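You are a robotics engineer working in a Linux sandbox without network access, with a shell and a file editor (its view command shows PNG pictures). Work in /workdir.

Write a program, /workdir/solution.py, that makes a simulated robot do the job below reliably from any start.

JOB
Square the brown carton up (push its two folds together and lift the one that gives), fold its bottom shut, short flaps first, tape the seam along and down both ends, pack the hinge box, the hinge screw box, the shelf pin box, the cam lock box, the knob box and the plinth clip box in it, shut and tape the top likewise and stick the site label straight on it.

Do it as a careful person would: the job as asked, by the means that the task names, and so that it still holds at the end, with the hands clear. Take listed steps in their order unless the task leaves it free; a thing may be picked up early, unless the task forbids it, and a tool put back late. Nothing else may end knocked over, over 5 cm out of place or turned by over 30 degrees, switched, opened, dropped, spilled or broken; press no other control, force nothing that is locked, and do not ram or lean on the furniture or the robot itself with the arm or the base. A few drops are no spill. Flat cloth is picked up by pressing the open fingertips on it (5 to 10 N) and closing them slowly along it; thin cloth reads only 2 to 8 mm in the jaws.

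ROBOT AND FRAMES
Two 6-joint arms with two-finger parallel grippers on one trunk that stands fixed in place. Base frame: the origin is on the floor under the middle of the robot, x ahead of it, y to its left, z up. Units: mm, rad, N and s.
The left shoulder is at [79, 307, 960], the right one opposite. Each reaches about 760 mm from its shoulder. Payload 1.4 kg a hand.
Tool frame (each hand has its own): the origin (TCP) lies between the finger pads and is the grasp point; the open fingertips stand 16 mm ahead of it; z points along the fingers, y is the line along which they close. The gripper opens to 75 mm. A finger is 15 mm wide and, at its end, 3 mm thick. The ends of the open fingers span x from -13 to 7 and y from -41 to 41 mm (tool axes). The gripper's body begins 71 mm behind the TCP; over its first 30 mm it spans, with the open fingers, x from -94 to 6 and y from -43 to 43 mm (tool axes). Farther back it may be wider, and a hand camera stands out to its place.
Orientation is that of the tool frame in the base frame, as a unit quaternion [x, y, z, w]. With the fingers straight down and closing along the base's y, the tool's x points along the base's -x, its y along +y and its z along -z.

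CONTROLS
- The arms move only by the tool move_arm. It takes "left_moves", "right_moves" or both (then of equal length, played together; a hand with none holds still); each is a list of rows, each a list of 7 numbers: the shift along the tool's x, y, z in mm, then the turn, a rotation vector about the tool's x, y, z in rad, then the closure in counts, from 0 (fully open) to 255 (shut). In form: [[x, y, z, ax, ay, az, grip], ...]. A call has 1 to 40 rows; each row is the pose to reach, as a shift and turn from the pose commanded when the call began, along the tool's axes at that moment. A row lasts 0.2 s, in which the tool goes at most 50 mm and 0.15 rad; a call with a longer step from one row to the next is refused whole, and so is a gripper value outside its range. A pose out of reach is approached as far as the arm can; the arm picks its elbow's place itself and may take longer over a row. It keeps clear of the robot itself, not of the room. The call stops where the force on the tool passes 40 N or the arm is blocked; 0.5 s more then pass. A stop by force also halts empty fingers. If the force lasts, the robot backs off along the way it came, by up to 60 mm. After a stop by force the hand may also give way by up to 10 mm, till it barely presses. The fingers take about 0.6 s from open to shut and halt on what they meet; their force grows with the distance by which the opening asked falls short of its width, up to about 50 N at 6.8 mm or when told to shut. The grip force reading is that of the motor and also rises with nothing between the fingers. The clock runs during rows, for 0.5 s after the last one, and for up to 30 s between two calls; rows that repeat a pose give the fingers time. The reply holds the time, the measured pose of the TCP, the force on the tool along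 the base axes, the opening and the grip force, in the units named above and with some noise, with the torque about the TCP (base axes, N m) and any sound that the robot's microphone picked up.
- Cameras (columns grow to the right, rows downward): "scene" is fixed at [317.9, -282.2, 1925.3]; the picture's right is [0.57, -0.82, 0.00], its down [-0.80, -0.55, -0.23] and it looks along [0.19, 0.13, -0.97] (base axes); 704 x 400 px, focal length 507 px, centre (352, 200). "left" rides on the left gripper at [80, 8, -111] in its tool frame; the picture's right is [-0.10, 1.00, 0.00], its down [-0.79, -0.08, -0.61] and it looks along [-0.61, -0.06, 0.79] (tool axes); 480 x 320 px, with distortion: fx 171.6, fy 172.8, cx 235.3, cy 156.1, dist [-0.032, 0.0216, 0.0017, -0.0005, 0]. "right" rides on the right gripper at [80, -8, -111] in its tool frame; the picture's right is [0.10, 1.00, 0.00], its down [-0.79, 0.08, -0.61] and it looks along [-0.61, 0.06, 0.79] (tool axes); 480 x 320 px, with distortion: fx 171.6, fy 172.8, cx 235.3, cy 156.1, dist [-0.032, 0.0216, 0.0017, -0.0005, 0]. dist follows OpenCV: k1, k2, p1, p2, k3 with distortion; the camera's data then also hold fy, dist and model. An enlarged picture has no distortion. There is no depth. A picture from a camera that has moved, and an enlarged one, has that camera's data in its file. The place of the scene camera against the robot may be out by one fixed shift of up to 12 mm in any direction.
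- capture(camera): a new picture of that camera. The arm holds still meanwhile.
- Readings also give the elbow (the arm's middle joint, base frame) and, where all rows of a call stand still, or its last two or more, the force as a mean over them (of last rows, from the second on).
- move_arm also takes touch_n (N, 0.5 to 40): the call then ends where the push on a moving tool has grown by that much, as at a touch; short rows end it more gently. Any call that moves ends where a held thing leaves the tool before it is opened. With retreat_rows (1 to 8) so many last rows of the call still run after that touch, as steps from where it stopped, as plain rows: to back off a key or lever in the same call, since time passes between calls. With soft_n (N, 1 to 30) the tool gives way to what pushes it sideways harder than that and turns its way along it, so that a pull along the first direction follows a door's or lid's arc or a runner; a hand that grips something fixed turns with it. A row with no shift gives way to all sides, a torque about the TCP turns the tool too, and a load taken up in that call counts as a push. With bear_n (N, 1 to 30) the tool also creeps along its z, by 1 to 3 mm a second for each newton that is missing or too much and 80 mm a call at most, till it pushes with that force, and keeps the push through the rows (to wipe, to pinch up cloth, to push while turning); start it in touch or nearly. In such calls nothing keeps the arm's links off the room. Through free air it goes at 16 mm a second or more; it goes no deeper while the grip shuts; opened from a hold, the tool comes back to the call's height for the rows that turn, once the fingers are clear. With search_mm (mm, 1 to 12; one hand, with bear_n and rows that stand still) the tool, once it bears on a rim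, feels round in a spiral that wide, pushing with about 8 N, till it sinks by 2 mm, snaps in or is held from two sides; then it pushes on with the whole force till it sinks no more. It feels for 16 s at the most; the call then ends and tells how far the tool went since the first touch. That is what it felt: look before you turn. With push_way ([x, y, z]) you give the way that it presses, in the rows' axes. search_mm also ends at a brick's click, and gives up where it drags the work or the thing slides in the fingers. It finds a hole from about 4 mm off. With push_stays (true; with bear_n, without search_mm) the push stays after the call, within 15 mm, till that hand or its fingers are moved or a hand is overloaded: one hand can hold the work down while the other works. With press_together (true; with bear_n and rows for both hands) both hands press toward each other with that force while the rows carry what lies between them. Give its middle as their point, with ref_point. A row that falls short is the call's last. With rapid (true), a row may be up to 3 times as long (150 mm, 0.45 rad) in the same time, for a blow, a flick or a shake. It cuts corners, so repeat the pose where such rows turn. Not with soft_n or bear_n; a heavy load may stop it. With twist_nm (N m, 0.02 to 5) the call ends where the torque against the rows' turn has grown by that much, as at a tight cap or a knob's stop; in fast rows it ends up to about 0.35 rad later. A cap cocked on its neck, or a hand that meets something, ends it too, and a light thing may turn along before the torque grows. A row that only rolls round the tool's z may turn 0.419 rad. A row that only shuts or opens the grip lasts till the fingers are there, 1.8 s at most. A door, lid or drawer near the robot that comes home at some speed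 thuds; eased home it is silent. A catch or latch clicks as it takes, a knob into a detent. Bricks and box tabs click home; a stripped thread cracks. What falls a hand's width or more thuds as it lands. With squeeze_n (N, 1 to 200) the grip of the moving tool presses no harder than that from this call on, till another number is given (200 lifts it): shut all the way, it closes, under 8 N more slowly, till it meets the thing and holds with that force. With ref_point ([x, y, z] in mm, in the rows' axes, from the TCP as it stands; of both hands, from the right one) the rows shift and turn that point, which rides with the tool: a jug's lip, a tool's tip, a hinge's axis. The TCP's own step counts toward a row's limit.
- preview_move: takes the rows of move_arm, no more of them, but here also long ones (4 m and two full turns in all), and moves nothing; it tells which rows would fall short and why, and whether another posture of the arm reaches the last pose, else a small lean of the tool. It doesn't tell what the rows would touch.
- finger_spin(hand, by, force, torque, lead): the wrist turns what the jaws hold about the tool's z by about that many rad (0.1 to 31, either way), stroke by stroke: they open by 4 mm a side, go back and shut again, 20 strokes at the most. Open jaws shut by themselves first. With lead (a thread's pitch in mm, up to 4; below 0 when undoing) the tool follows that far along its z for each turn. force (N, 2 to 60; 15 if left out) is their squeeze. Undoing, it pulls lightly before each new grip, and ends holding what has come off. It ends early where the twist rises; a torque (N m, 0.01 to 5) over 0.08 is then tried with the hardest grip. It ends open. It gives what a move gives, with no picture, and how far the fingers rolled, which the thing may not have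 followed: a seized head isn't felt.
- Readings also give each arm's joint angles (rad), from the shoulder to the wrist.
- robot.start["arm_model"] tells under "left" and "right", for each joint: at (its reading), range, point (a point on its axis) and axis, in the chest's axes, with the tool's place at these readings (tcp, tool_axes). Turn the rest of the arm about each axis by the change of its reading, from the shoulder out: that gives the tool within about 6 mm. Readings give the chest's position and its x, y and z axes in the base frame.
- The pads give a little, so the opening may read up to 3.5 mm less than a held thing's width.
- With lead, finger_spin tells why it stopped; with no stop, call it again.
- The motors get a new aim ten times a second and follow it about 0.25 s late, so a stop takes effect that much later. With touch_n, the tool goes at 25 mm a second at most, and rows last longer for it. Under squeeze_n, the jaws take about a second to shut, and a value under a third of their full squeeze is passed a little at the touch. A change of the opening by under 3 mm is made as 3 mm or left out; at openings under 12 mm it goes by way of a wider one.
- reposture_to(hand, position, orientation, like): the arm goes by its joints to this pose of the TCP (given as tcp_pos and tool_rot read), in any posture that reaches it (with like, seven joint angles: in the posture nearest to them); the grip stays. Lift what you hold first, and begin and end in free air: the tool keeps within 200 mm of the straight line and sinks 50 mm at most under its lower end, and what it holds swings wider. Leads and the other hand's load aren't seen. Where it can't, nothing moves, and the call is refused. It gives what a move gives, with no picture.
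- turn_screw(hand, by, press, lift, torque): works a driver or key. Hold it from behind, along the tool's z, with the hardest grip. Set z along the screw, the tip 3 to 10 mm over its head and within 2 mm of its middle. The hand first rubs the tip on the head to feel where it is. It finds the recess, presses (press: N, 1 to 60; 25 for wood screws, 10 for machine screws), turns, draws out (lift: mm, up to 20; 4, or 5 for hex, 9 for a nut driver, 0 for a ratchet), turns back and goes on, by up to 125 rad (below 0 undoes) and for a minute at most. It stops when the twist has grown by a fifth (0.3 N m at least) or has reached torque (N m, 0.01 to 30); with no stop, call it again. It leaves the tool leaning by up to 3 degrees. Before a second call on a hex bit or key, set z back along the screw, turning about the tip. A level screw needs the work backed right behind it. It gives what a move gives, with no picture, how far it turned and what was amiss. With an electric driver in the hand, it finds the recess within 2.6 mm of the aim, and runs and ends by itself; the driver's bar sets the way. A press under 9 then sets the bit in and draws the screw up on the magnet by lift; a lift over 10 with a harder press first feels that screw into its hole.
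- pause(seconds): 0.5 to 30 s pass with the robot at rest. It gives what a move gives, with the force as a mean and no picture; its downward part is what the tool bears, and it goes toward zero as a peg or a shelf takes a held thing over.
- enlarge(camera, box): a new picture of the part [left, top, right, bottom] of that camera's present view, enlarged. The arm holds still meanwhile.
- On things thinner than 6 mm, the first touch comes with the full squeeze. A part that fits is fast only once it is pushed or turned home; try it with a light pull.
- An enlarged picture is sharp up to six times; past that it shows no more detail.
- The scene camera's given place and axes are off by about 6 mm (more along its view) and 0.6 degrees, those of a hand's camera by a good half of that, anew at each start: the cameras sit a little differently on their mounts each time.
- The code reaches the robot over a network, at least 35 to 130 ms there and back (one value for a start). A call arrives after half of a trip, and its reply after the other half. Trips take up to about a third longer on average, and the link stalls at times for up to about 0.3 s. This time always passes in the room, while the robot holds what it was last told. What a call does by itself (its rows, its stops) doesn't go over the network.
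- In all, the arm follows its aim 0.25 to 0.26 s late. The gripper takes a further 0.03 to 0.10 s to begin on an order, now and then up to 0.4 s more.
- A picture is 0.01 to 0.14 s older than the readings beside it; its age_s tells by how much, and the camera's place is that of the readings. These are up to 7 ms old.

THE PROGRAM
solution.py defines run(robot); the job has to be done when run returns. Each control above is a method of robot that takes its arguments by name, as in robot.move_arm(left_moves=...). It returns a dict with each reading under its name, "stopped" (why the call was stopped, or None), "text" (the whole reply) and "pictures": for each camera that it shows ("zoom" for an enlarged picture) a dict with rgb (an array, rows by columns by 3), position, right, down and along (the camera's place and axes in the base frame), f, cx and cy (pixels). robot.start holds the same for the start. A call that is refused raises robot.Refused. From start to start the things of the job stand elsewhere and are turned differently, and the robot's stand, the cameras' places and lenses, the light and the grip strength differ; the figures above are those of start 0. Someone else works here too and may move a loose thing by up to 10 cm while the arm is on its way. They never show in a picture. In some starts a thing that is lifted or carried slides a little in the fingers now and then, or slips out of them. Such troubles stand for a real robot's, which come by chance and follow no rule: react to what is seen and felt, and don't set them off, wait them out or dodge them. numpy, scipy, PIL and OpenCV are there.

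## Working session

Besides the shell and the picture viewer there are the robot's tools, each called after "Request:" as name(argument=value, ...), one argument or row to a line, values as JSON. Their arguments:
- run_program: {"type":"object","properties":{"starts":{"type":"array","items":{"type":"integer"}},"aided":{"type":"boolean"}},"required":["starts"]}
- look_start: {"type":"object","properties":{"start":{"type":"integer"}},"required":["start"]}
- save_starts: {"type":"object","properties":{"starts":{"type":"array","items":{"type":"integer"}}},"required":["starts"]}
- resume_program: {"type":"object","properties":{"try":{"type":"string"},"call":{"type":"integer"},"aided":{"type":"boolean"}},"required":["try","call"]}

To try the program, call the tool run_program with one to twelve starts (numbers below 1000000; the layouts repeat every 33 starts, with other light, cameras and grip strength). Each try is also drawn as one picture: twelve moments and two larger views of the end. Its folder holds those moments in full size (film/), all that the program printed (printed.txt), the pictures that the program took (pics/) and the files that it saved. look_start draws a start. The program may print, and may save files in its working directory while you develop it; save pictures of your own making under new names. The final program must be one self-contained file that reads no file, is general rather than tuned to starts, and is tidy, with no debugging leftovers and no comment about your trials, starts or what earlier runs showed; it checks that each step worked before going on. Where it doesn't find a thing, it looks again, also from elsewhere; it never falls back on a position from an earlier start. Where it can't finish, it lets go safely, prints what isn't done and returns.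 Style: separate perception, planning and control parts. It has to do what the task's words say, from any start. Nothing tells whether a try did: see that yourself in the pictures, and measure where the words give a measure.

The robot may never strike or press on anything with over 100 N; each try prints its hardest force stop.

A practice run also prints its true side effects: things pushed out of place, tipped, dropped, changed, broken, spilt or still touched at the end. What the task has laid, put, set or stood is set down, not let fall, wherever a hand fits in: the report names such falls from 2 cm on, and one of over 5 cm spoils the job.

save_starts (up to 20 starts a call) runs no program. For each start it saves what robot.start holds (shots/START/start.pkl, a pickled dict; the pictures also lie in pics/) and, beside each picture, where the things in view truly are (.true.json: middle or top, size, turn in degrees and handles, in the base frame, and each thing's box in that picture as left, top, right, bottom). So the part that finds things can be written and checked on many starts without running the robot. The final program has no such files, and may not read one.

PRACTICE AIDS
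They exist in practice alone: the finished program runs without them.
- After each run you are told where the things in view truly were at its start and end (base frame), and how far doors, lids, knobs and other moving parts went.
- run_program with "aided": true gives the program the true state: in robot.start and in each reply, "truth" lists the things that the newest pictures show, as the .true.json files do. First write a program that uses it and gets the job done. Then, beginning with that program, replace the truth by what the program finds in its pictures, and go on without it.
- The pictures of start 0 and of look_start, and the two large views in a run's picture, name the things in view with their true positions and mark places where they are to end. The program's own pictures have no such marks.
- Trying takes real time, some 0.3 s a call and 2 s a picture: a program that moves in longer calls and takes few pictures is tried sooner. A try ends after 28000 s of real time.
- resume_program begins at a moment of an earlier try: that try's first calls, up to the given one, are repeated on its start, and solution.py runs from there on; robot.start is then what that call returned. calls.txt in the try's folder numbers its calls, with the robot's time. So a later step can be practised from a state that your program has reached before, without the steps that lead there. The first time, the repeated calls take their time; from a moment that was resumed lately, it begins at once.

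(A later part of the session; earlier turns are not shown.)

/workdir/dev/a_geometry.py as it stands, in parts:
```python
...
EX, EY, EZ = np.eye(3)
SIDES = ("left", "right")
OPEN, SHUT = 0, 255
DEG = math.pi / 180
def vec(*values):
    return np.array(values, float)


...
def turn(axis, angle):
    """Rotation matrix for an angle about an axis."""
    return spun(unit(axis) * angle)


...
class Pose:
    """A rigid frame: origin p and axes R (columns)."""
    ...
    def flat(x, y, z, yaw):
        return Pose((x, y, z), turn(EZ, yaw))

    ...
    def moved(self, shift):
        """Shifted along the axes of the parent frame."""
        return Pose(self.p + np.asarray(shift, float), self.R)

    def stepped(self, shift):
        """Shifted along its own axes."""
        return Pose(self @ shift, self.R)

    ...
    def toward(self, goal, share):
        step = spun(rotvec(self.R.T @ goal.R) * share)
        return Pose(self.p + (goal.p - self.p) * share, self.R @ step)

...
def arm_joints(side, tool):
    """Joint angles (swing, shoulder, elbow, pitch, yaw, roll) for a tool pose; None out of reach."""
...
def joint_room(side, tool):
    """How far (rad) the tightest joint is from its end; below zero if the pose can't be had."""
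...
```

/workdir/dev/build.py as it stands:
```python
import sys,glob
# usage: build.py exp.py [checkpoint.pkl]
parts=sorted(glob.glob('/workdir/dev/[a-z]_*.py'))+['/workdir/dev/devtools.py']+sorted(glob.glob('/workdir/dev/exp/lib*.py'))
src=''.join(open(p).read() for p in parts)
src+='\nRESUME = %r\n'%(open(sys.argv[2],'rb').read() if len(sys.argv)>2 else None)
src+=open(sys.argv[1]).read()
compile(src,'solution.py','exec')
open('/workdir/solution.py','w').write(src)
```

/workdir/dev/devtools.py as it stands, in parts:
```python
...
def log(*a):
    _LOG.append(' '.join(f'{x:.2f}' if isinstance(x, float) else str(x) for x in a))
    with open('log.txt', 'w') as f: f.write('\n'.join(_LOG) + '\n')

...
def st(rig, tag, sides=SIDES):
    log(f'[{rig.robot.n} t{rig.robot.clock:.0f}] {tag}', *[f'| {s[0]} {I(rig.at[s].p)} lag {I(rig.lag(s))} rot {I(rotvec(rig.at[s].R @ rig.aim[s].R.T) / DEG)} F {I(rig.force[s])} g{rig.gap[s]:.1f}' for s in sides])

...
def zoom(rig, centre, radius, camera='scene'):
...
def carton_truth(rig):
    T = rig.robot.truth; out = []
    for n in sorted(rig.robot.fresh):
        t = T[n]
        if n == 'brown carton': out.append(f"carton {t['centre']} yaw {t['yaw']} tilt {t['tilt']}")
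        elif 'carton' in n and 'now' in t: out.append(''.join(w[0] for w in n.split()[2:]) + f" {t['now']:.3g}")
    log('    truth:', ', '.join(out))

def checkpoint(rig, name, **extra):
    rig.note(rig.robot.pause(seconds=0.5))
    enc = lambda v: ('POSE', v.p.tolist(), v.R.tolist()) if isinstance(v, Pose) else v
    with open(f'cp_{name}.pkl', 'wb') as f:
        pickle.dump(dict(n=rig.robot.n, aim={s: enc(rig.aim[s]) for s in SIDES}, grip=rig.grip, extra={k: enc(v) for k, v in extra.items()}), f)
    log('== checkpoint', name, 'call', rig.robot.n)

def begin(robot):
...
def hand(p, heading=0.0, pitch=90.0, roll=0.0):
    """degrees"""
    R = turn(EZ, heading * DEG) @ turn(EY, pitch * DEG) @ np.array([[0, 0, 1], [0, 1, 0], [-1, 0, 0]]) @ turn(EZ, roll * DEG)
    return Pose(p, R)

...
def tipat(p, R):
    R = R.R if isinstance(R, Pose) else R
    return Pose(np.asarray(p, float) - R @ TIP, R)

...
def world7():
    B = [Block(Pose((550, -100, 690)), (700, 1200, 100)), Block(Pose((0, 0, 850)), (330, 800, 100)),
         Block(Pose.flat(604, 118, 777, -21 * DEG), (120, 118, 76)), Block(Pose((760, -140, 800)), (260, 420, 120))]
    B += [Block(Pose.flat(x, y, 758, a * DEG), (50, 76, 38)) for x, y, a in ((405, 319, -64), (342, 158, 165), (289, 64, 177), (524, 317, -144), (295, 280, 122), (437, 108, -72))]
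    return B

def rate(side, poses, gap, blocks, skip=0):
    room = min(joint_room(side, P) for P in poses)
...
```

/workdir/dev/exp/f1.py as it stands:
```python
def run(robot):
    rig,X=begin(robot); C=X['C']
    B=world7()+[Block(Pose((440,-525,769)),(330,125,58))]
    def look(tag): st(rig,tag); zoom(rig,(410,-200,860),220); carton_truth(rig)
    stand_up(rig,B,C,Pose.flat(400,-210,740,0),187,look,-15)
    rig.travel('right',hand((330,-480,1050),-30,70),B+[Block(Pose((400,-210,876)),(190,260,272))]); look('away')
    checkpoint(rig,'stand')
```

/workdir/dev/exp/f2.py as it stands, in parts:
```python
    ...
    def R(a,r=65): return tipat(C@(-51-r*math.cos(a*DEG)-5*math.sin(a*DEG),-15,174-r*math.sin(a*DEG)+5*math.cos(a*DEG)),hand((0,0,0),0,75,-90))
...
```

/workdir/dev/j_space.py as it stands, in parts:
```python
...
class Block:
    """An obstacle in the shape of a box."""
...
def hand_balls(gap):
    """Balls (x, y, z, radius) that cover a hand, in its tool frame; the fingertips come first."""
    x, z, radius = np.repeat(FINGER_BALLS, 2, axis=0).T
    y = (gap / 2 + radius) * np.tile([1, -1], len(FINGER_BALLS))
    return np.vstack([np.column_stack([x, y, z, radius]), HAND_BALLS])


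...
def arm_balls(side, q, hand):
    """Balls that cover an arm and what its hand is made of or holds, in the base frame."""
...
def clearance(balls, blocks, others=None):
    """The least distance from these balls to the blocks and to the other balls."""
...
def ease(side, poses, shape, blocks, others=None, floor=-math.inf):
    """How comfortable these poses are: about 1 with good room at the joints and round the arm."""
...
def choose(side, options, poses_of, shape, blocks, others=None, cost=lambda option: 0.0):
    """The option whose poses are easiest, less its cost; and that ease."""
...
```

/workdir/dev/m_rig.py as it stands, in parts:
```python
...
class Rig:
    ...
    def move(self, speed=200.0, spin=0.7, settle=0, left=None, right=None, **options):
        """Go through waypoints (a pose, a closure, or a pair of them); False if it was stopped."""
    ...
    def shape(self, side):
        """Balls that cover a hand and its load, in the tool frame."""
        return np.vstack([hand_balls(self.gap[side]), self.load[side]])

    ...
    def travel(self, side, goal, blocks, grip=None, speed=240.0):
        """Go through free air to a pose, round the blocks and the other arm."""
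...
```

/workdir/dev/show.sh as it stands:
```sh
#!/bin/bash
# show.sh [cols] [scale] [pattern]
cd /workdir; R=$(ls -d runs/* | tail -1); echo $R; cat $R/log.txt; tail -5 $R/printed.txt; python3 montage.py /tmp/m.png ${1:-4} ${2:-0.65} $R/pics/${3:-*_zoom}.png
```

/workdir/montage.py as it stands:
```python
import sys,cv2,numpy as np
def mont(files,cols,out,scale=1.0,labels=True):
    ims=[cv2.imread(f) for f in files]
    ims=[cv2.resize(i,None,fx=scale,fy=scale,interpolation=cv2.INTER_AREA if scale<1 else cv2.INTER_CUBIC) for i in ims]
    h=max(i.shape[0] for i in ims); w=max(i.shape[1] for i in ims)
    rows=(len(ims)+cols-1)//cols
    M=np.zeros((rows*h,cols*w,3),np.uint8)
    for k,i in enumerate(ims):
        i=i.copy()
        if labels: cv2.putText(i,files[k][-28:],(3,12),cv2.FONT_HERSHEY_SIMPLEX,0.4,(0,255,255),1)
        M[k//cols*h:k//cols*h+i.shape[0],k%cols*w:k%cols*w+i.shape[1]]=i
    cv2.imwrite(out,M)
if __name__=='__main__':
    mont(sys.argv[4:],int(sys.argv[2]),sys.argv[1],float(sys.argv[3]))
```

```bash
cd /workdir/dev; cat > s4.py <<'E'
exec(open('a_geometry.py').read()+open('j_space.py').read()+open('m_rig.py').read()+open('devtools.py').read())
import itertools
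B=[Block(Pose((550, -100, 690)), (700, 1200, 100)), Block(Pose((0, 0, 850)), (330, 800, 100))]
def tool(F,H,b,h,sg,off=0,r=62): return F@Pose(H,turn(EY,b*DEG))@Pose((-r,off,0),turn(EZ,h*DEG))@hand((0,0,0),0,0,90*sg)
Y=(-90,-60,-45,-30,-15,0,15,30,45,60,90)
print(Y)
for side in SIDES:
  for x,y in itertools.product((380,440,500),(-150,-220,-290)):
    row=[];end=[]
    for yaw in Y:
        ok=[(b,h*-sg,sg) for b in range(0,50,5) for sg in (1,-1) for h in (0,-25,25,45) if ease(side,[tool(Pose.flat(x,y,740,yaw*DEG),(-51-k,0,174),b,-h*sg,sg) for k in (0,45)],hand_balls(40),B)>0.4]
        row.append('%2d/%3d%s'%(ok[0][0],ok[0][1],'+' if ok[0][2]>0 else '-') if ok else '   .   ')
        ok=[(b,h*-sg,sg) for b in range(95,45,-5) for sg in (1,-1) for h in (0,-25,25,45) if ease(side,[tool(Pose.flat(x,y,740,yaw*DEG),(87,0,187+k),b,-h*sg,sg) for k in (0,45)],hand_balls(40),B)>0.4]
        end.append('%2d/%3d%s'%(ok[0][0],ok[0][1],'+' if ok[0][2]>0 else '-') if ok else '   .   ')
    print(side[0],x,y,*row); print('       end',*end)
E
python3 s4.py
```

```text
(-90, -60, -45, -30, -15, 0, 15, 30, 45, 60, 90)
l 380 -150  0/  0-  5/-45+ 10/-45+ 10/-25- 20/-25+ 20/-25+ 20/-25+ 20/-45+    .       .       .   
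       end 65/ 45- 50/  0+ 50/  0+ 60/-45+ 65/-45+ 70/-45+ 80/-45+ 95/-45+ 95/-45+ 95/-45+ 95/-45+
l 380 -220  0/  0-  5/-45+ 10/-45+ 10/-25- 20/-25+ 20/-25+ 20/-45+    .       .       .       .   
       end 50/ 25+    .       .    50/-45+ 55/-45+ 55/-45+ 60/-45+ 55/-45+    .    95/-45+ 95/-45+
l 380 -290  0/  0+  0/-45+  5/-25- 10/-25- 20/-25+ 20/-25+ 20/-45+    .       .       .       .   
       end    .       .       .       .       .       .       .       .       .       .       .   
l 440 -150  0/  0-  5/-25+ 10/  0+ 10/  0+ 10/  0+ 10/  0+ 10/-25+ 10/-45+    .       .       .   
       end 55/ 45-    .       .    50/-45+ 55/-45+ 60/-45+ 65/-45+ 70/-45+ 80/-45+ 95/-45+ 95/-45+
l 440 -220  0/  0+  0/-25-  5/-45+ 10/  0+ 10/  0+ 15/-25+ 10/-25+    .       .       .       .   
       end    .       .       .       .       .       .       .       .       .       .       .   
l 440 -290  0/  0+  0/-25+  0/-45+  5/-25- 10/  0+ 15/-25+ 15/-45+    .       .       .       .   
       end    .       .       .       .       .       .       .       .       .       .       .   
l 500 -150  0/  0+  0/-25-  5/-45+  5/-25-  5/-25- 10/  0+ 10/-25+ 10/-45+    .       .       .   
       end 50/ 45-    .       .       .       .    50/-45+ 50/-45+ 50/-45+    .       .       .   
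l 500 -220  0/  0+  0/ 25+  0/-45+  0/-25-  5/-25- 10/  0+ 10/-25+    .       .       .       .   
       end    .       .       .       .       .       .       .       .       .       .       .   
l 500 -290  0/  0+  0/  0+  0/-25+  0/-45+  0/-25- 10/-25+ 10/-45+    .       .       .       .   
       end    .       .       .       .       .       .       .       .       .       .       .   
r 380 -150    .    15/ 45- 15/ 45- 20/ 25- 20/  0- 25/  0- 25/  0- 15/ 25+ 10/ 25+ 10/  0+ 10/-25+
       end 95/ 25- 95/ 25- 95/ 25- 95/ 45- 95/ 45- 85/ 25+ 80/ 25+ 75/  0+ 85/-45+ 95/-45+ 95/-25+
r 380 -220 35/ 45- 15/ 45- 15/ 25- 20/  0- 20/  0- 25/  0- 20/ 25+ 10/ 25+ 10/  0+ 10/-25+ 15/-45+
       end 95/ 25- 95/ 25- 95/ 25- 95/ 25+ 90/ 25+ 80/  0+ 80/  0+ 85/-25- 90/-45+ 95/-45+ 95/-25+
r 380 -290 15/ 45- 15/ 25- 15/ 25- 20/  0- 20/  0- 20/-25- 20/ 25+ 10/  0+ 10/-25+ 10/-25+ 15/-45+
       end 95/ 25- 95/ 25- 95/ 45- 95/ 45- 85/ 25+ 80/  0+ 80/  0+ 90/-45+ 95/-45+ 95/-25+ 95/-25+
r 440 -150 45/ 45-  5/ 45- 10/ 25- 10/ 25- 10/  0- 10/  0- 15/-25- 10/ 25+ 10/  0+ 10/  0+  5/-45+
       end 95/ 25- 95/ 25- 95/ 45- 95/ 45- 90/ 45- 80/ 25+ 75/ 25+ 75/-25+ 80/-45+ 90/-45+ 95/-45+
r 440 -220 25/ 45-  5/ 45- 10/ 25- 10/ 25- 10/  0- 15/-25- 15/ 25+ 10/ 25+ 10/  0+  5/-25+  5/-45+
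       end 95/ 25- 95/ 25- 95/ 45- 95/ 45- 85/ 25+ 75/  0+ 75/  0+ 80/-45+ 90/-45+ 95/-45+ 95/-25+
r 440 -290 15/ 45- 10/ 25- 10/ 25- 10/  0- 10/-25- 20/-25- 10/ 25+ 10/  0+ 10/  0+ 10/-25+ 15/-45+
       end 95/ 25- 95/ 25- 95/ 45- 90/ 45- 80/ 25+ 75/  0+ 80/-25- 85/-45+ 95/-45+ 95/-45+ 95/-25+
r 500 -150    .     0/ 45-  5/ 25- 10/ 25+ 10/  0- 10/  0- 10/-25-  5/ 25+  5/  0+ 10/  0+  0/-45+
       end 95/ 25- 95/ 45- 95/ 45- 90/ 45- 80/ 25+ 70/ 25+ 65/  0+ 70/-25- 75/-45+ 85/-45+ 95/-45+
r 500 -220 20/ 45-  5/ 45-  5/ 25- 10/  0- 10/  0-  5/-25- 10/ 25+ 10/  0+  5/  0+  5/-25+  0/-45+
       end 95/ 25- 95/ 45- 95/ 45- 85/ 45- 75/ 25+ 70/  0+ 70/-25+ 75/-45+ 85/-45+ 95/-45+ 95/-45+
r 500 -290 10/ 45-  5/ 25-  5/ 25-  5/  0- 10/-25- 15/-25-  5/ 25+  5/  0+ 10/  0+  5/-25+ 10/-45+
       end 95/ 25- 95/ 45- 90/ 45- 80/ 25+ 75/ 25+ 70/  0+ 75/-25- 80/-45+ 90/-45+ 95/-45+ 95/-25+
```

```bash
cd /workdir/dev; python3 - <<'E'
s=open('devtools.py').read()
s=s.replace("    return B\n\ndef rate","    B += [Block(Pose((60, y, 930)), (110, 110, 120)) for y in (300, -300)]\n    return B\n\ndef rate")
open('devtools.py','w').write(s)
E
cat > exp/lib1.py <<'E'
import itertools
def stand_up(rig,B,C,G0,L,look,skew=0.0):
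    """C: frame on the table under the lying walls' centre; G: frame on the table under the standing carton"""
    D,r=174,60; s='right'
    P0=C.stepped((L-51,skew,0))
    def tool(P,g,b,h,sg): 
        return P@Pose((0,0,0),turn(EY,g*DEG))@Pose((-L-r,0,D),turn(EY,(b-g)*DEG)@turn(EZ,h*DEG))@hand((0,0,0),0,0,90*sg)
    def poses(o):
        b0,b1,h,sg,yaw=o; P1=Pose.flat(*G0,740,yaw*DEG).stepped((-87,0,0))
        P=[tool(P0,0,b0,h,sg).moved(C.R@vec(-55,0,3)),tool(P0,0,b0,h,sg),tool(P0,b0*.6,b0,h,sg)]
        for t in (.1,.25,.5,.75,1):
            P.append(tool(P0.toward(P1,t).moved((0,0,14)),b0+(b1-b0)*t,b0+(b1-b0)*t,h,sg))
        P+=[tool(P1,g,b1,h,sg) for g in (b1,(b1+90)/2,90)]
        P.append(P[-1].moved((0,0,50)))
        return P
    opts=list(itertools.product(range(5,31,5),range(70,91,5),(-25,0,25),(1,-1),(0,-15,-30)))
    cost=lambda o:o[0]*.02+(90-o[1])*.012+abs(o[2])*.003+abs(o[4])*.005
    o,e=choose(s,opts,poses,hand_balls(45),B,None,cost); log('plan',s,o,e)
    P=poses(o)
    BB=B+[Block(C.stepped((0,0,89)),(272,250,178))]
    rig.travel(s,P[0],BB,100)
    M=lambda p,**k: rig.move(**{s:p},**k)
    M(P[1],speed=100); look('in')
    M([(P[1].toward(P[2],t),int(130+125*t)) for t in (.2,.4,.6,.8,1)],speed=60,settle=3,squeeze_n=25); look('pinch')
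    M(P[3:8],speed=120,settle=3); look('hang')
    M(P[8],speed=80); look('down')
    M([190,P[9],P[10]],speed=60); look('90')
    M([130,P[11]],speed=80); look('free')
E
sed -i 's/Pose.flat(400,-210,740,0),187/(400,-210),187/' exp/f1.py
python3 build.py exp/f1.py ../runs/025_start7/cp_sq2.pkl && python3 dry.py
```

```text
plan right (30, 75, 0, -1, 0) 0.17576227732607982
dry ok 19 s
```

```bash
cd /workdir; ls runs/026_start7/film; python3 -c "
import cv2
i=cv2.imread('runs/026_start7/film.png'); print(i.shape)
cv2.imwrite('/tmp/m.png',i[-i.shape[0]*2//5:])"; cd dev; cat > s5.py <<'E'
exec(open('a_geometry.py').read()+open('j_space.py').read()+open('m_rig.py').read()+open('devtools.py').read())
B=world7()
def tool(F,H,b,h,sg,off=0,r=60): return F@Pose(H)@Pose((-r,off,0),turn(EY,b*DEG)@turn(EZ,h*DEG))@hand((0,0,0),0,0,90*sg)
for b in (15,20,25,30):
  for h in (-25,0,25):
    for sg in (1,-1):
      P=tool(Pose.flat(407,-190,740,0),(-51-55,0,174),b,h,sg); q=arm_joints('right',P)
      if q is None or joint_room('right',P)<0: continue
      A=arm_balls('right',q,hand_balls(45))
      print(b,h,sg,q/DEG,[round(clearance(A,[k])) for k in (B[1],B[-1])])
E
python3 s5.py
```

```text
00_33s.png
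01_39s.png
02_45s.png
03_45s.png
04_52s.png
05_60s.png
06_61s.png
07_66s.png
08_73s.png
09_73s.png
10_78s.png
11_78s.png
(1000, 1280, 3)
15 -25 -1 [ 76.4  22.5 133.6  64.9 -71.9  36.1] [-37, 9]
15 0 -1 [ 82.5 -12.8 166.8  -0.1 -73.3 -27.1] [-9, -3]
20 -25 -1 [ 75.5  17.8 134.7  59.8 -68.5  25.5] [-18, 9]
20 0 -1 [ 80.9 -16.8 164.2   9.1 -68.1 -25.2] [-2, 0]
25 -25 -1 [ 74.5  14.  135.2  56.8 -64.8  17.2] [-1, 9]
25 0 -1 [ 78.9 -19.9 161.7  15.7 -62.8 -25. ] [3, 3]
30 -25 -1 [ 73.2  11.1 135.1  55.2 -60.9  10.4] [7, 10]
30 0 -1 [ 76.5 -22.3 159.4  20.9 -57.4 -25.7] [3, 8]
```

View /tmp/m.png

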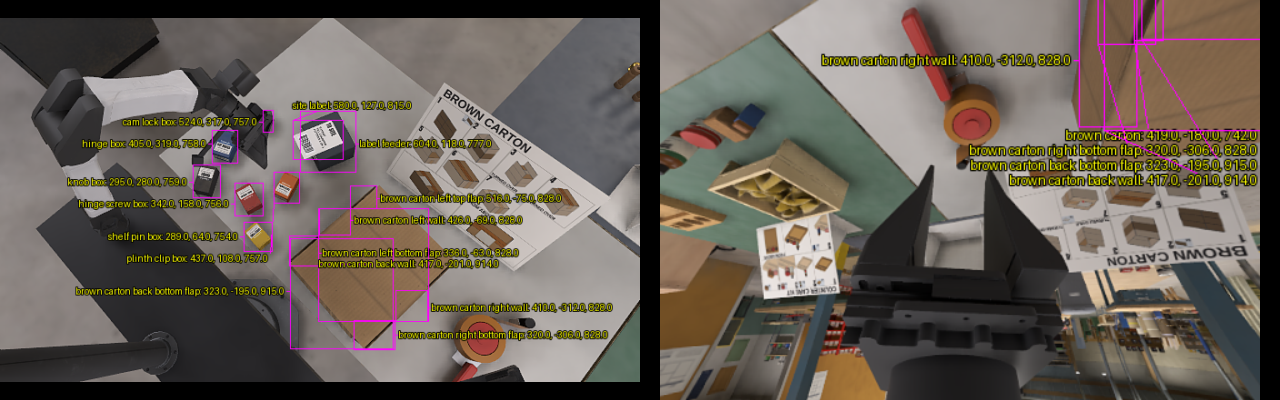

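```bash
cd /workdir/dev; cat > exp/lib1.py <<'E'
import itertools
def stand_up(rig,B,C,G0,L,look,skew=0.0):
    """C: frame on the table under the lying walls' centre; G0: place of the standing carton"""
    D=174; s='right'
    P0=C.stepped((L-51,skew,0))
    def tool(P,g,b,sg,up=0): 
        return P@Pose((0,0,0),turn(EY,g*DEG))@Pose((-L-85,0,D),turn(EY,(b-g)*DEG))@hand((22,0,up),0,0,90*sg)
    def poses(o):
        b0,b1,sg=o; P1=G0.stepped((-87,0,0))
        P=[tool(P0,0,b0,sg,22).moved(C.R@vec(-40,0,-10)),tool(P0,0,b0,sg,22)]+[tool(P0,b0*t,b0,sg,u) for t,u in ((.33,24),(.66,18),(1,10))]+[tool(P0,b0,b0,sg)]
        for t in (.1,.25,.5,.75,1):
            P.append(tool(P0.toward(P1,t).moved((0,0,16)),b0+(b1-b0)*t,b0+(b1-b0)*t,sg))
        P+=[tool(P1,g,b1,sg) for g in (b1,(b1+90)/2,90)]
        P.append(P[-1].moved((-10,0,55)))
        return P
    opts=list(itertools.product(range(25,46,5),range(65,91,5),(1,-1)))
    cost=lambda o:o[0]*.03+(90-o[1])*.012
    o,e=choose(s,opts,poses,hand_balls(45),B,None,cost); log('plan',s,o,e)
    P=poses(o); g=lambda mm:int(255-3.4*mm)
    BB=B+[Block(C.stepped((0,0,89)),(272,250,178))]
    rig.travel(s,P[0],BB,g(70))
    M=lambda p,**k: rig.move(**{s:p},**k)
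    M(P[1],speed=100); look('in')
    M([(P[2],g(56)),(P[3],g(42)),(P[4],g(26))],speed=100); look('hook')
    M((P[5],SHUT),speed=20,settle=4,squeeze_n=25); look('pinch')
    M(P[6:11],speed=120,settle=3); look('hang')
    M(P[11],speed=80); look('down')
    M([g(24),P[12],P[13]],speed=60); look('90')
    M([g(40),P[14]],speed=80); look('free')
E
sed -i 's/(400,-210),187/Pose.flat(400,-210,740,0),187/' exp/f1.py
python3 build.py exp/f1.py ../runs/025_start7/cp_sq2.pkl && python3 dry.py
```

```text
plan right (35, 70, -1) 0.925604768542171
dry ok 21 s
```

Request:
resume_program(
  try="025_start7",
  call=34,
  aided=true,
)

```text
start 7: the program ran to its end; ended at 78 s after 19 calls; force stops 0; side effects: none; picture: runs/028_start7/film.png
truly, at the start (base frame, mm): brown carton middle [411.0, -120.0, 742.0], turned -90.0 degrees; hinge box middle [405.0, 319.0, 758.0], turned -64.0 degrees; brown carton inside top [366.0, -120.0, 828.0], turned -90.0 degrees; hinge screw box middle [342.0, 158.0, 756.0], turned 165.0 degrees; shelf pin box middle [289.0, 64.0, 754.0], turned 177.0 degrees; cam lock box middle [524.0, 317.0, 757.0], turned -144.0 degrees; knob box middle [295.0, 280.0, 759.0], turned 122.0 degrees; plinth clip box middle [437.0, 108.0, 757.0], turned -72.0 degrees; site label middle [580.0, 127.0, 815.0], turned -111.0 degrees; brown carton left bottom flap middle [321.0, -84.0, 749.0], turned to 0.0 degrees (shut 90.0, open 0.0); brown carton front bottom flap middle [317.0, -119.0, 742.0], turned to 0.0 degrees (shut 90.0, open 0.0); brown carton left wall middle [411.0, -85.0, 749.0], turned to 2.0 degrees (shut 90.0, open 0.0); brown carton back bottom flap middle [316.0, -289.0, 752.0], turned to 0.0 degrees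 (shut 90.0, open 0.0); brown carton left top flap middle [501.0, -86.0, 749.0], turned to 0.0 degrees (shut 90.0, open 0.0); brown carton front top flap middle [505.0, -121.0, 742.0], turned to 0.0 degrees (shut 90.0, open 0.0); brown carton back wall middle [410.0, -290.0, 752.0], turned to 178.0 degrees (shut 90.0, open 0.0)
truly, at the end (base frame, mm): brown carton middle [310.0, -193.0, 876.0], turned -86.0 degrees; hinge box middle [405.0, 319.0, 758.0], turned -64.0 degrees; brown carton inside top [396.0, -187.0, 921.0], turned -86.0 degrees; hinge screw box middle [342.0, 158.0, 756.0], turned 165.0 degrees; shelf pin box middle [289.0, 64.0, 754.0], turned 177.0 degrees; cam lock box middle [524.0, 317.0, 757.0], turned -144.0 degrees; knob box middle [295.0, 280.0, 759.0], turned 122.0 degrees; plinth clip box middle [437.0, 108.0, 757.0], turned -72.0 degrees; site label middle [580.0, 127.0, 815.0], turned -111.0 degrees; brown carton right bottom flap middle [405.0, -321.0, 966.0], turned to -0.0 degrees (shut 90.0, open 0.0); brown carton left wall middle [387.0, -78.0, 876.0], turned to 81.4 degrees (shut 90.0, open 0.0); brown carton left bottom flap middle [387.0, -78.0, 966.0], turned to -0.0 degrees (shut 90.0, open 0.0); brown carton right wall middle [406.0, -321.0, 876.0], turned to 81.4 degrees (shut 90.0, open 0.0); label feeder middle [604.0, 118.0, 777.0], turned -111.0 degrees; brown carton left top flap middle [387.0, -78.0, 787.0], turned to 0.2 degrees (shut 90.0, open 0.0); brown carton front bottom flap middle [310.0, -193.0, 970.0], turned to 0.3 degrees (shut 90.0, open 0.0)
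truly, parts that move: brown carton left bottom flap turns from 90 (shut) to 0 (open) degrees: 0 at the start, 0 to 0 on the way, -0 at the end; brown carton front bottom flap turns from 90 (shut) to 0 (open) degrees: 0 at the start, 0 to 0.4 on the way, 0.3 at the end; brown carton left wall turns from 90 (shut) to 0 (open) degrees: 2 at the start, 2 to 84.5 on the way, 81.4 at the end; brown carton back bottom flap turns from 90 (shut) to 0 (open) degrees: 0 at the start, -3.6 to 0.1 on the way, -0.4 at the end; brown carton left top flap turns from 90 (shut) to 0 (open) degrees: 0 at the start, 0 to 0.2 on the way, 0.2 at the end; brown carton front top flap turns from 90 (shut) to 0 (open) degrees: 0 at the start, 0 to 0 on the way, 0 at the end; brown carton back wall turns from 90 (shut) to 0 (open) degrees: 178 at the start, 95.5 to 178 on the way, 98.6 at the end; brown carton back top flap turns from 90 (shut) to 0 (open) degrees: 0 at the start, 0 to 0 on the way, 0 at the end
```

```bash
cd /workdir/dev; ./show.sh 4 0.5
```

```text
runs/028_start7
plan right (35, 70, -1) 0.93
[36 t58] in | l 407,143,918 lag -2,1,-3 rot 0,0,0 F 1,0,0 g0.0 | r 301,-188,921 lag -1,-1,1 rot 0,0,0 F -1,0,0 g69.8
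    truth: bbf 0.1, btf 0, bw 95.5, fbf 0.4, lbf -0, lw 84.5, rbf -0, rtf 0.1, rw 84.5
[39 t62] hook | l 407,143,918 lag -2,1,-3 rot 0,0,0 F 0,0,0 g0.0 | r 442,-195,1032 lag -1,-1,-2 rot 0,0,0 F -4,-2,-1 g26.1
    truth: carton [431.0, -178.0, 815.0] yaw -93.0 tilt 34, bbf -1, bw 95.7, fbf 0.4, lbf -0, lw 84.3, rbf -0, rw 84.3
[41 t64] pinch | l 407,143,918 lag -2,1,-3 rot 0,0,0 F 0,0,0 g0.0 | r 438,-195,1026 lag 1,-1,0 rot 0,0,0 F 2,0,0 g3.1
    truth: carton [430.0, -183.0, 818.0] yaw -90.0 tilt 33, bbf -3.6, bw 97.7, fbf 0.4, lbf -0, lw 82.3, rbf -0, rw 82.3
[43 t67] hang | l 407,143,918 lag -2,1,-3 rot 0,0,0 F 0,0,0 g0.0 | r 390,-209,1048 lag -1,1,-2 rot 0,1,0 F -2,0,-3 g3.1
    truth: carton [258.0, -194.0, 892.0] yaw -87.0 tilt 71, bbf -1.5, bw 97.7, fbf 0.4, lbf -0, lw 82.3, rbf -0, rw 82.3
[45 t68] down | l 407,143,918 lag -2,1,-3 rot 0,0,0 F 1,-1,0 g0.0 | r 392,-208,1032 lag 1,2,-3 rot 0,1,0 F 2,2,0 g3.1
    truth: carton [259.0, -193.0, 875.0] yaw -87.0 tilt 71, bbf -1.6, bw 97.7, fbf 0.4, lbf -0, lw 82.3, rbf -0, rw 82.3
[47 t71] 90 | l 407,143,918 lag -2,1,-3 rot 0,0,0 F 1,0,0 g0.0 | r 492,-210,992 lag -3,0,1 rot 0,0,0 F -5,-1,-2 g24.2
    truth: carton [304.0, -191.0, 896.0] yaw -86.0 tilt 97, bbf -0.3, bw 98.6, fbf 0.3, lbf -0, lw 81.4, rbf -0, rw 81.4
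[49 t73] free | l 407,143,918 lag -2,1,-3 rot 0,0,0 F 0,0,0 g0.0 | r 485,-211,1050 lag 1,-1,4 rot 0,0,0 F -3,-2,-1 g40.2
    truth: carton [310.0, -193.0, 876.0] yaw -86.0 tilt 90, bbf -0.4, bw 98.6, fbf 0.3, lbf -0, lw 81.4, rbf -0, rw 81.4
[51 t76] away | l 407,143,918 lag -2,1,-3 rot 0,0,0 F 0,0,0 g0.0 | r 329,-479,1051 lag -1,1,1 rot 0,0,0 F -1,1,0 g40.2
    truth: carton [310.0, -193.0, 876.0] yaw -86.0 tilt 90, fbf 0.3, lbf -0, ltf 0.2, lw 81.4, rbf -0, rw 81.4
== checkpoint stand call 53
```

View /tmp/m.png

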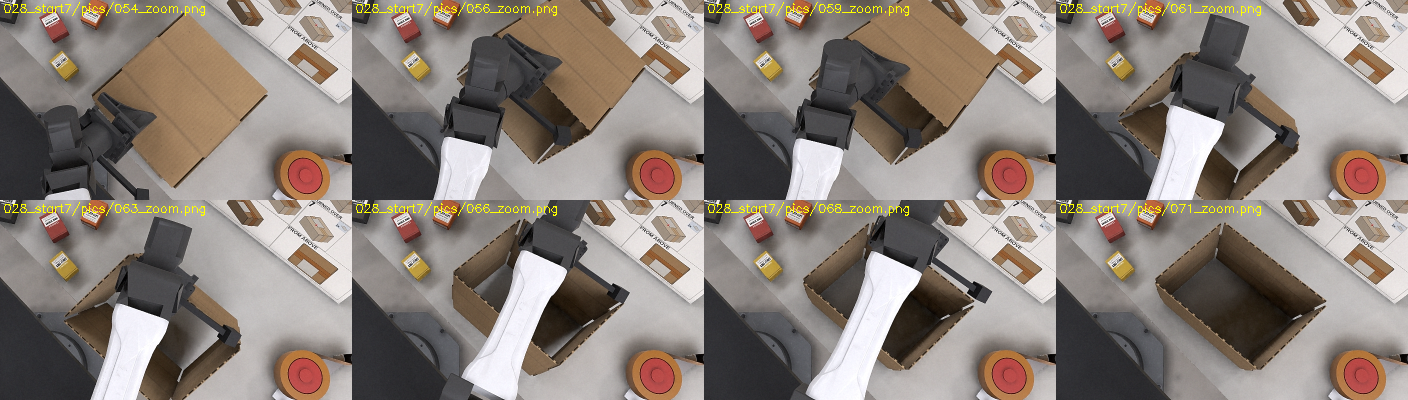

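```bash
cd /workdir/dev
cat > exp/lib2.py <<'E'
def g(mm): return int(np.clip(255-3.4*mm,0,255))
def fold_pair(rig,B,K,outs,half,angles,Rs,look,r=60,gap=0):
    """K: frame at hinge level; outs: outward direction per side (in K)"""
    def P(s,a,off=5):
        o=outs[s]; a*=DEG
        return tipat(K@(o*(half-r*math.sin(a)+off*math.cos(a))+EZ*(r*math.cos(a)+off*math.sin(a))+outs.get(s+'+',0)),K.R@Rs[s])
    return P
E
cat > exp/f3.py <<'E'
def run(robot):
    rig,X=begin(robot); K=Pose.flat(396,-200,923,4*DEG)
    B=world7()+[Block(Pose((440,-525,769)),(330,125,58))]; BB=B+[Block(K.stepped((0,0,-47)),(190,270,272))]
    def look(tag,z=True):
        st(rig,tag); zoom(rig,(400,-200,900),200); carton_truth(rig)
    P=fold_pair(rig,B,K,dict(left=EY,right=-EY),122,None,dict(left=hand((0,0,0),-90,60).R,right=hand((0,0,0),90,60).R),look)
    for a in (0,45,90,120,150):
        log('plan',a,[joint_room(s,P(s,a))/DEG for s in SIDES],clearance(arm_balls('left',arm_joints('left',P('left',a)),hand_balls(40)),[],arm_balls('right',arm_joints('right',P('right',a)),hand_balls(40))))
    for s in SIDES: rig.travel(s,P(s,0,45),BB,g(40))
    def both(A,**k): rig.move(**{s:[P(s,a) for a in A] for s in SIDES},**k)
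    both((0,15,30,45),speed=60,settle=1); look('45')
    both((60,75,90),speed=60,settle=1); look('90')
    both((105,120,135,150),speed=60,settle=5); look('150')
    both((130,110,90,70,50,30),speed=100); look('back')
    rig.move(**{s:P(s,0,45).moved((0,0,70)) for s in SIDES}); look('away')
    checkpoint(rig,'short')
E
python3 build.py exp/f3.py ../runs/028_start7/cp_stand.pkl && python3 dry.py
```

```text
plan 0 [np.float64(21.51495299575237), np.float64(-4.892315760817757)] 157.9718337793522
plan 45 [np.float64(8.381711619342694), np.float64(3.395277163187346)] 70.19008784883192
plan 90 [np.float64(13.2546315362473), np.float64(14.91870198659677)] 27.971833779352124
plan 120 [np.float64(25.69747887404184), np.float64(19.148423326737483)] 39.0487853252195
plan 150 [np.float64(38.618194471073785), np.float64(15.391546292256326)] 79.31157974150773Traceback (most recent call last):
  File "/workdir/dev/dry.py", line 28, in <module>
    f=Fake(); G['run'](f); print('dry ok',round(f.clock),'s')
              ~~~~~~~~^^^
  File "/workdir/solution.py", line 628, in run
    for s in SIDES: rig.travel(s,P(s,0,45),BB,g(40))
                    ~~~~~~~~~~^^^^^^^^^^^^^^^^^^^^^^
  File "/workdir/solution.py", line 416, in travel
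    if not self.move(speed, **{side: [(pose, grip) for pose in way]}):
           ~~~~~~~~~^^^^^^^^^^^^^^^^^^^^^^^^^^^^^^^^^^^^^^^^^^^^^^^^^
  File "/workdir/solution.py", line 348, in move
    raise Trouble(f"the {side} hand cannot reach that far")
Trouble: the right hand cannot reach that far
```

```bash
cd /workdir/dev; sed -i 's/right=hand((0,0,0),90,60).R)/right=turn(EY,-15*DEG)@hand((0,0,0),90,60).R)/; s/BB,g(40))/BB,SHUT)/' exp/f3.py; python3 build.py exp/f3.py ../runs/028_start7/cp_stand.pkl && python3 dry.py | tail -1
```

```text
plan 150 [np.float64(38.618194471073785), np.float64(13.510016670979255)] 82.92620300090677Traceback (most recent call last):
  File "/workdir/dev/dry.py", line 28, in <module>
    f=Fake(); G['run'](f); print('dry ok',round(f.clock),'s')
              ~~~~~~~~^^^
  File "/workdir/solution.py", line 628, in run
    for s in SIDES: rig.travel(s,P(s,0,45),BB,SHUT)
                    ~~~~~~~~~~^^^^^^^^^^^^^^^^^^^^^
  File "/workdir/solution.py", line 416, in travel
    if not self.move(speed, **{side: [(pose, grip) for pose in way]}):
           ~~~~~~~~~^^^^^^^^^^^^^^^^^^^^^^^^^^^^^^^^^^^^^^^^^^^^^^^^^
  File "/workdir/solution.py", line 348, in move
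    raise Trouble(f"the {side} hand cannot reach that far")
Trouble: the right hand cannot reach that far
```

Request:
resume_program(
  try="028_start7",
  call=53,
  aided=true,
)

```text
start 7: the program crashed; ended at 81 s after 1 calls; force stops 0; side effects: none; picture: runs/029_start7/film.png
truly, at the start (base frame, mm): brown carton middle [411.0, -120.0, 742.0], turned -90.0 degrees; hinge box middle [405.0, 319.0, 758.0], turned -64.0 degrees; brown carton inside top [366.0, -120.0, 828.0], turned -90.0 degrees; hinge screw box middle [342.0, 158.0, 756.0], turned 165.0 degrees; shelf pin box middle [289.0, 64.0, 754.0], turned 177.0 degrees; cam lock box middle [524.0, 317.0, 757.0], turned -144.0 degrees; knob box middle [295.0, 280.0, 759.0], turned 122.0 degrees; plinth clip box middle [437.0, 108.0, 757.0], turned -72.0 degrees; site label middle [580.0, 127.0, 815.0], turned -111.0 degrees; brown carton left bottom flap middle [321.0, -84.0, 749.0], turned to 0.0 degrees (shut 90.0, open 0.0); brown carton front bottom flap middle [317.0, -119.0, 742.0], turned to 0.0 degrees (shut 90.0, open 0.0); brown carton left wall middle [411.0, -85.0, 749.0], turned to 2.0 degrees (shut 90.0, open 0.0); brown carton back bottom flap middle [316.0, -289.0, 752.0], turned to 0.0 degrees (shut 90.0, open 0.0); brown carton left top flap middle [501.0, -86.0, 749.0], turned to 0.0 degrees (shut 90.0, open 0.0); brown carton front top flap middle [505.0, -121.0, 742.0], turned to 0.0 degrees (shut 90.0, open 0.0); brown carton back wall middle [410.0, -290.0, 752.0], turned to 178.0 degrees (shut 90.0, open 0.0)
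truly, at the end (base frame, mm): brown carton middle [310.0, -193.0, 876.0], turned -86.0 degrees; brown carton inside top [396.0, -187.0, 921.0], turned -86.0 degrees; hinge screw box middle [342.0, 158.0, 756.0], turned 165.0 degrees; shelf pin box middle [289.0, 64.0, 754.0], turned 177.0 degrees; cam lock box middle [524.0, 317.0, 757.0], turned -144.0 degrees; knob box middle [295.0, 280.0, 759.0], turned 122.0 degrees; plinth clip box middle [437.0, 108.0, 757.0], turned -72.0 degrees; site label middle [580.0, 127.0, 815.0], turned -111.0 degrees; brown carton left bottom flap middle [387.0, -78.0, 966.0], turned to -0.0 degrees (shut 90.0, open 0.0); brown carton left wall middle [387.0, -78.0, 876.0], turned to 81.4 degrees (shut 90.0, open 0.0); brown carton front bottom flap middle [310.0, -193.0, 970.0], turned to 0.3 degrees (shut 90.0, open 0.0); brown carton right bottom flap middle [405.0, -321.0, 966.0], turned to -0.0 degrees (shut 90.0, open 0.0); brown carton back bottom flap middle [483.0, -205.0, 970.0], turned to -0.4 degrees (shut 90.0, open 0.0); brown carton left top flap middle [387.0, -78.0, 787.0], turned to 0.2 degrees (shut 90.0, open 0.0); brown carton back wall middle [483.0, -205.0, 876.0], turned to 98.6 degrees (shut 90.0, open 0.0); brown carton right wall middle [406.0, -321.0, 876.0], turned to 81.4 degrees (shut 90.0, open 0.0)
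truly, parts that move: brown carton left bottom flap turns from 90 (shut) to 0 (open) degrees: 0 at the start, 0 to 0 on the way, -0 at the end; brown carton front bottom flap turns from 90 (shut) to 0 (open) degrees: 0 at the start, 0 to 0.4 on the way, 0.3 at the end; brown carton left wall turns from 90 (shut) to 0 (open) degrees: 2 at the start, 2 to 84.5 on the way, 81.4 at the end; brown carton back bottom flap turns from 90 (shut) to 0 (open) degrees: 0 at the start, -3.6 to 0.1 on the way, -0.4 at the end; brown carton left top flap turns from 90 (shut) to 0 (open) degrees: 0 at the start, 0 to 0.2 on the way, 0.2 at the end; brown carton front top flap turns from 90 (shut) to 0 (open) degrees: 0 at the start, 0 to 0 on the way, 0 at the end; brown carton back wall turns from 90 (shut) to 0 (open) degrees: 178 at the start, 95.5 to 178 on the way, 98.6 at the end; brown carton back top flap turns from 90 (shut) to 0 (open) degrees: 0 at the start, 0 to 0.2 on the way, 0.2 at the end
Traceback (most recent call last):
  File "solution.py", line 628, in run
    for s in SIDES: rig.travel(s,P(s,0,45),BB,SHUT)
                    ~~~~~~~~~~^^^^^^^^^^^^^^^^^^^^^
  File "solution.py", line 416, in travel
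    if not self.move(speed, **{side: [(pose, grip) for pose in way]}):
           ~~~~~~~~~^^^^^^^^^^^^^^^^^^^^^^^^^^^^^^^^^^^^^^^^^^^^^^^^^
  File "solution.py", line 348, in move
    raise Trouble(f"the {side} hand cannot reach that far")
<run_path>.Trouble: the right hand cannot reach that far
```

```bash
cd /workdir/dev; ./show.sh 3 0.6
```

```text
runs/029_start7
plan 0 [np.float64(21.51495299575237), np.float64(5.192892411806102)] 160.03
plan 45 [np.float64(8.381711619342694), np.float64(14.500569770386473)] 74.15
plan 90 [np.float64(13.2546315362473), np.float64(19.121796408079156)] 34.94
plan 120 [np.float64(25.69747887404184), np.float64(17.905311511178343)] 44.88
plan 150 [np.float64(38.618194471073785), np.float64(13.510016670979255)] 82.93
    if not self.move(speed, **{side: [(pose, grip) for pose in way]}):
           ~~~~~~~~~^^^^^^^^^^^^^^^^^^^^^^^^^^^^^^^^^^^^^^^^^^^^^^^^^
  File "solution.py", line 348, in move
    raise Trouble(f"the {side} hand cannot reach that far")
<run_path>.Trouble: the right hand cannot reach that far[ WARN:0@0.014] global loadsave.cpp:275 findDecoder imread_('runs/029_start7/pics/*_zoom.png'): can't open/read file: check file path/integrity
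Traceback (most recent call last):
  File "/workdir/montage.py", line 14, in <module>
    mont(sys.argv[4:],int(sys.argv[2]),sys.argv[1],float(sys.argv[3]))
    ~~~~^^^^^^^^^^^^^^^^^^^^^^^^^^^^^^^^^^^^^^^^^^^^^^^^^^^^^^^^^^^^^^
  File "/workdir/montage.py", line 4, in mont
    ims=[cv2.resize(i,None,fx=scale,fy=scale,interpolation=cv2.INTER_AREA if scale<1 else cv2.INTER_CUBIC) for i in ims]
         ~~~~~~~~~~^^^^^^^^^^^^^^^^^^^^^^^^^^^^^^^^^^^^^^^^^^^^^^^^^^^^^^^^^^^^^^^^^^^^^^^^^^^^^^^^^^^^^^^
cv2.error: OpenCV(4.12.0) /io/opencv/modules/imgproc/src/resize.cpp:4208: error: (-215:Assertion failed) !ssize.empty() in function 'resize'
```

View /tmp/m.png

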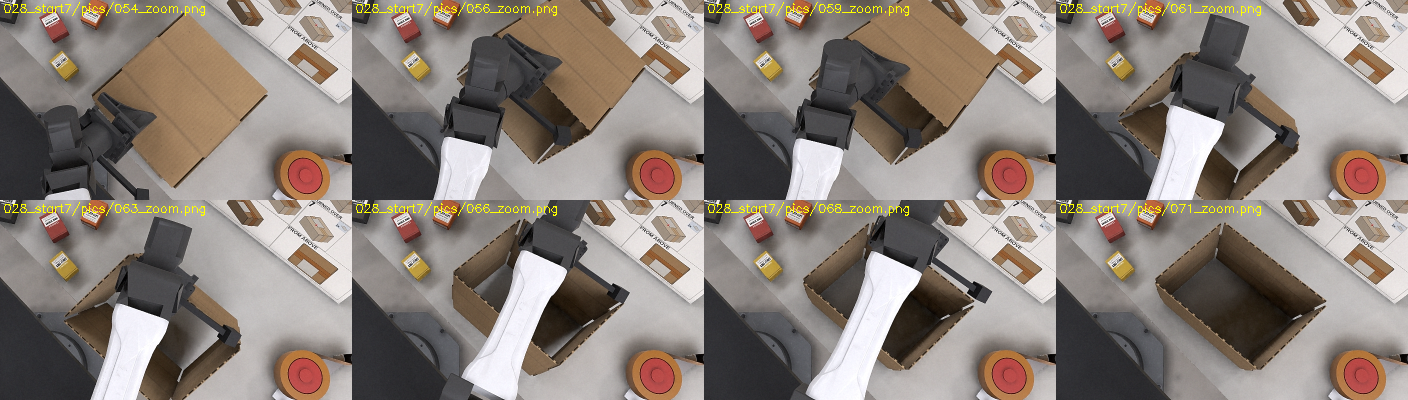

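```bash
cd /workdir/dev; cat > exp/lib2.py <<'E'
def g(mm): return int(np.clip(255-3.4*mm,0,255))
def flap_point(K,o,half,a,r=60,off=5,shift=0):
    a*=DEG; return K@(o*(half-r*math.sin(a)+off*math.cos(a))+EZ*(r*math.cos(a)+off*math.sin(a))+shift)
def short_flaps(rig,B,K,look,deep=150):
    BB=B+[Block(K.stepped((0,0,-47)),(190,270,272))]; R={}; O=dict(left=EY,right=-EY)
    for s in SIDES:
        mk=lambda o:K.R@turn(EY,-o[1]*DEG)@hand((0,0,0),-90*O[s][1],90-o[0]).R
        o,e=choose(s,list(itertools.product((20,25,30,35),(-10,0,10,15,20))),lambda o:[tipat(flap_point(K,O[s],122,a,off=f),mk(o)) for a,f in ((0,30),(45,5),(90,5),(150,5))],hand_balls(0),B,None,lambda o:abs(o[0]-30)*.02+abs(o[1])*.02)
        R[s]=mk(o); log('plan',s,o,e)
    P=lambda s,a,off=5:tipat(flap_point(K,O[s],122,a,off=off),R[s])
    for s in SIDES: rig.travel(s,P(s,0,30),BB,SHUT)
    def both(A,**k): rig.move(**{s:[P(s,a) for a in A] for s in SIDES},**k)
    both((0,15,30,45),speed=60,settle=1); look('45')
    both((60,75,90),speed=60,settle=1); look('90')
    both((105,120,135,deep),speed=60,settle=5); look('150')
    both((130,110,90,70,50,30),speed=100); look('back')
    rig.move(**{s:P(s,0,30) for s in SIDES}); look('away')
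E
cat > exp/f3.py <<'E'
def run(robot):
    rig,X=begin(robot); K=Pose.flat(396,-200,923,4*DEG)
    B=world7()+[Block(Pose((440,-525,769)),(330,125,58))]
    def look(tag,z=True):
        st(rig,tag); zoom(rig,(400,-200,900),200); carton_truth(rig)
    short_flaps(rig,B,K,look)
    checkpoint(rig,'short')
E
python3 build.py exp/f3.py ../runs/028_start7/cp_stand.pkl && python3 dry.py 2>&1 | tail -4
```

```text
plan left (35, 15) 0.7024885791425494
plan right (20, 10) 0.6561835371493073
dry ok 17 s
```

Request:
resume_program(
  try="028_start7",
  call=53,
  aided=true,
)

```text
start 7: the program ran to its end; ended at 96 s after 14 calls; force stops 0; side effects: none; picture: runs/030_start7/film.png
truly, at the start (base frame, mm): brown carton middle [411.0, -120.0, 742.0], turned -90.0 degrees; hinge box middle [405.0, 319.0, 758.0], turned -64.0 degrees; brown carton inside top [366.0, -120.0, 828.0], turned -90.0 degrees; hinge screw box middle [342.0, 158.0, 756.0], turned 165.0 degrees; shelf pin box middle [289.0, 64.0, 754.0], turned 177.0 degrees; cam lock box middle [524.0, 317.0, 757.0], turned -144.0 degrees; knob box middle [295.0, 280.0, 759.0], turned 122.0 degrees; plinth clip box middle [437.0, 108.0, 757.0], turned -72.0 degrees; site label middle [580.0, 127.0, 815.0], turned -111.0 degrees; brown carton left bottom flap middle [321.0, -84.0, 749.0], turned to 0.0 degrees (shut 90.0, open 0.0); brown carton front bottom flap middle [317.0, -119.0, 742.0], turned to 0.0 degrees (shut 90.0, open 0.0); brown carton left wall middle [411.0, -85.0, 749.0], turned to 2.0 degrees (shut 90.0, open 0.0); brown carton back bottom flap middle [316.0, -289.0, 752.0], turned to 0.0 degrees (shut 90.0, open 0.0); brown carton left top flap middle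 [501.0, -86.0, 749.0], turned to 0.0 degrees (shut 90.0, open 0.0); brown carton front top flap middle [505.0, -121.0, 742.0], turned to 0.0 degrees (shut 90.0, open 0.0); brown carton back wall middle [410.0, -290.0, 752.0], turned to 178.0 degrees (shut 90.0, open 0.0)
truly, at the end (base frame, mm): brown carton middle [296.0, -199.0, 876.0], turned -46.0 degrees; hinge box middle [405.0, 319.0, 758.0], turned -64.0 degrees; brown carton inside top [359.0, -139.0, 921.0], turned -46.0 degrees; hinge screw box middle [342.0, 158.0, 756.0], turned 165.0 degrees; shelf pin box middle [289.0, 64.0, 754.0], turned 177.0 degrees; cam lock box middle [524.0, 317.0, 757.0], turned -144.0 degrees; knob box middle [295.0, 280.0, 759.0], turned 122.0 degrees; plinth clip box middle [437.0, 108.0, 757.0], turned -72.0 degrees; site label middle [580.0, 127.0, 815.0], turned -111.0 degrees; brown carton right bottom flap middle [466.0, -277.0, 966.0], turned to 4.1 degrees (shut 90.0, open 0.0); brown carton left bottom flap middle [299.0, -110.0, 966.0], turned to 8.1 degrees (shut 90.0, open 0.0); brown carton left wall middle [299.0, -104.0, 876.0], turned to 49.8 degrees (shut 90.0, open 0.0); brown carton right wall middle [466.0, -280.0, 876.0], turned to 49.8 degrees (shut 90.0, open 0.0); brown carton back bottom flap middle [469.0, -184.0, 970.0], turned to -1.4 degrees (shut 90.0, open 0.0); brown carton front bottom flap middle [292.0, -203.0, 970.0], turned to -7.9 degrees (shut 90.0, open 0.0); brown carton back wall middle [469.0, -185.0, 876.0], turned to 130.2 degrees (shut 90.0, open 0.0)
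truly, parts that move: brown carton left bottom flap turns from 90 (shut) to 0 (open) degrees: 0 at the start, 0 to 21.1 on the way, 8.1 at the end; brown carton front bottom flap turns from 90 (shut) to 0 (open) degrees: 0 at the start, -21.2 to 0.3 on the way, -7.9 at the end; brown carton left wall turns from 90 (shut) to 0 (open) degrees: 2 at the start, 2 to 81.4 on the way, 49.8 at the end; brown carton back bottom flap turns from 90 (shut) to 0 (open) degrees: 0 at the start, -12.1 to 0 on the way, -1.4 at the end; brown carton left top flap turns from 90 (shut) to 0 (open) degrees: 0 at the start, 0 to 0.2 on the way, 0.2 at the end; brown carton front top flap turns from 90 (shut) to 0 (open) degrees: 0 at the start, 0 to 0 on the way, 0 at the end; brown carton back wall turns from 90 (shut) to 0 (open) degrees: 178 at the start, 98.6 to 178 on the way, 130.2 at the end; brown carton right bottom flap turns from 90 (shut) to 0 (open) degrees: -0 at the start, -0 to 14.9 on the way, 4.1 at the end
```

```bash
cd /workdir/dev; ./show.sh 3 0.6
```

```text
runs/030_start7
plan left (35, 15) 0.70
plan right (20, 10) 0.66
[56 t87] 45 | l 390,-87,984 lag 4,20,4 rot 3,0,2 F -1,7,2 g0.0 | r 412,-307,996 lag 12,-17,13 rot -3,-4,-2 F -2,-4,2 g0.4
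    truth: carton [278.0, -183.0, 876.0] yaw -67.0 tilt 90, bbf -5.5, bw 120, fbf -5.2, lbf 13.7, lw 59.6, rbf 14.2, rw 59.6
[59 t89] 90 | l 398,-119,969 lag 10,9,30 rot -1,-2,2 F -2,6,8 g0.0 | r 416,-285,959 lag 18,-16,17 rot -2,-5,-2 F 2,-4,6 g0.4
    truth: carton [308.0, -156.0, 876.0] yaw -55.0 tilt 90, bbf -12.1, bw 149, fbf -14.3, lbf 17.3, lw 31.2, rbf 14.9, rw 31.2
[61 t92] 150 | l 407,-116,920 lag 21,-15,35 rot -6,-4,1 F 3,-1,6 g0.0 | r 428,-285,928 lag 28,10,40 rot 4,-9,0 F -1,-1,15 g0.0
    truth: carton [324.0, -151.0, 876.0] yaw -51.0 tilt 90, bbf -11.6, bw 160, fbf -21.2, lbf 21.1, lw 19.7, rbf 12.7, rw 19.7
[63 t94] back | l 385,-94,989 lag 0,0,0 rot 0,0,0 F 3,-2,1 g0.0 | r 398,-303,992 lag -2,1,0 rot 0,0,0 F -3,2,-2 g0.0
    truth: carton [297.0, -195.0, 876.0] yaw -43.0 tilt 90, bbf -1.4, bw 137, fbf -7.9, lbf 8.1, lw 42.9, rbf 4.1, rw 42.9
[65 t95] away | l 382,-40,993 lag 0,-3,-2 rot 0,0,0 F 3,-4,2 g0.0 | r 404,-360,998 lag -1,-1,1 rot 0,0,0 F -2,2,1 g0.0
    truth: carton [296.0, -199.0, 876.0] yaw -46.0 tilt 90, bbf -1.4, bw 130, fbf -7.9, lbf 8.1, lw 49.8, rbf 4.1, rw 49.8
== checkpoint short call 67
```

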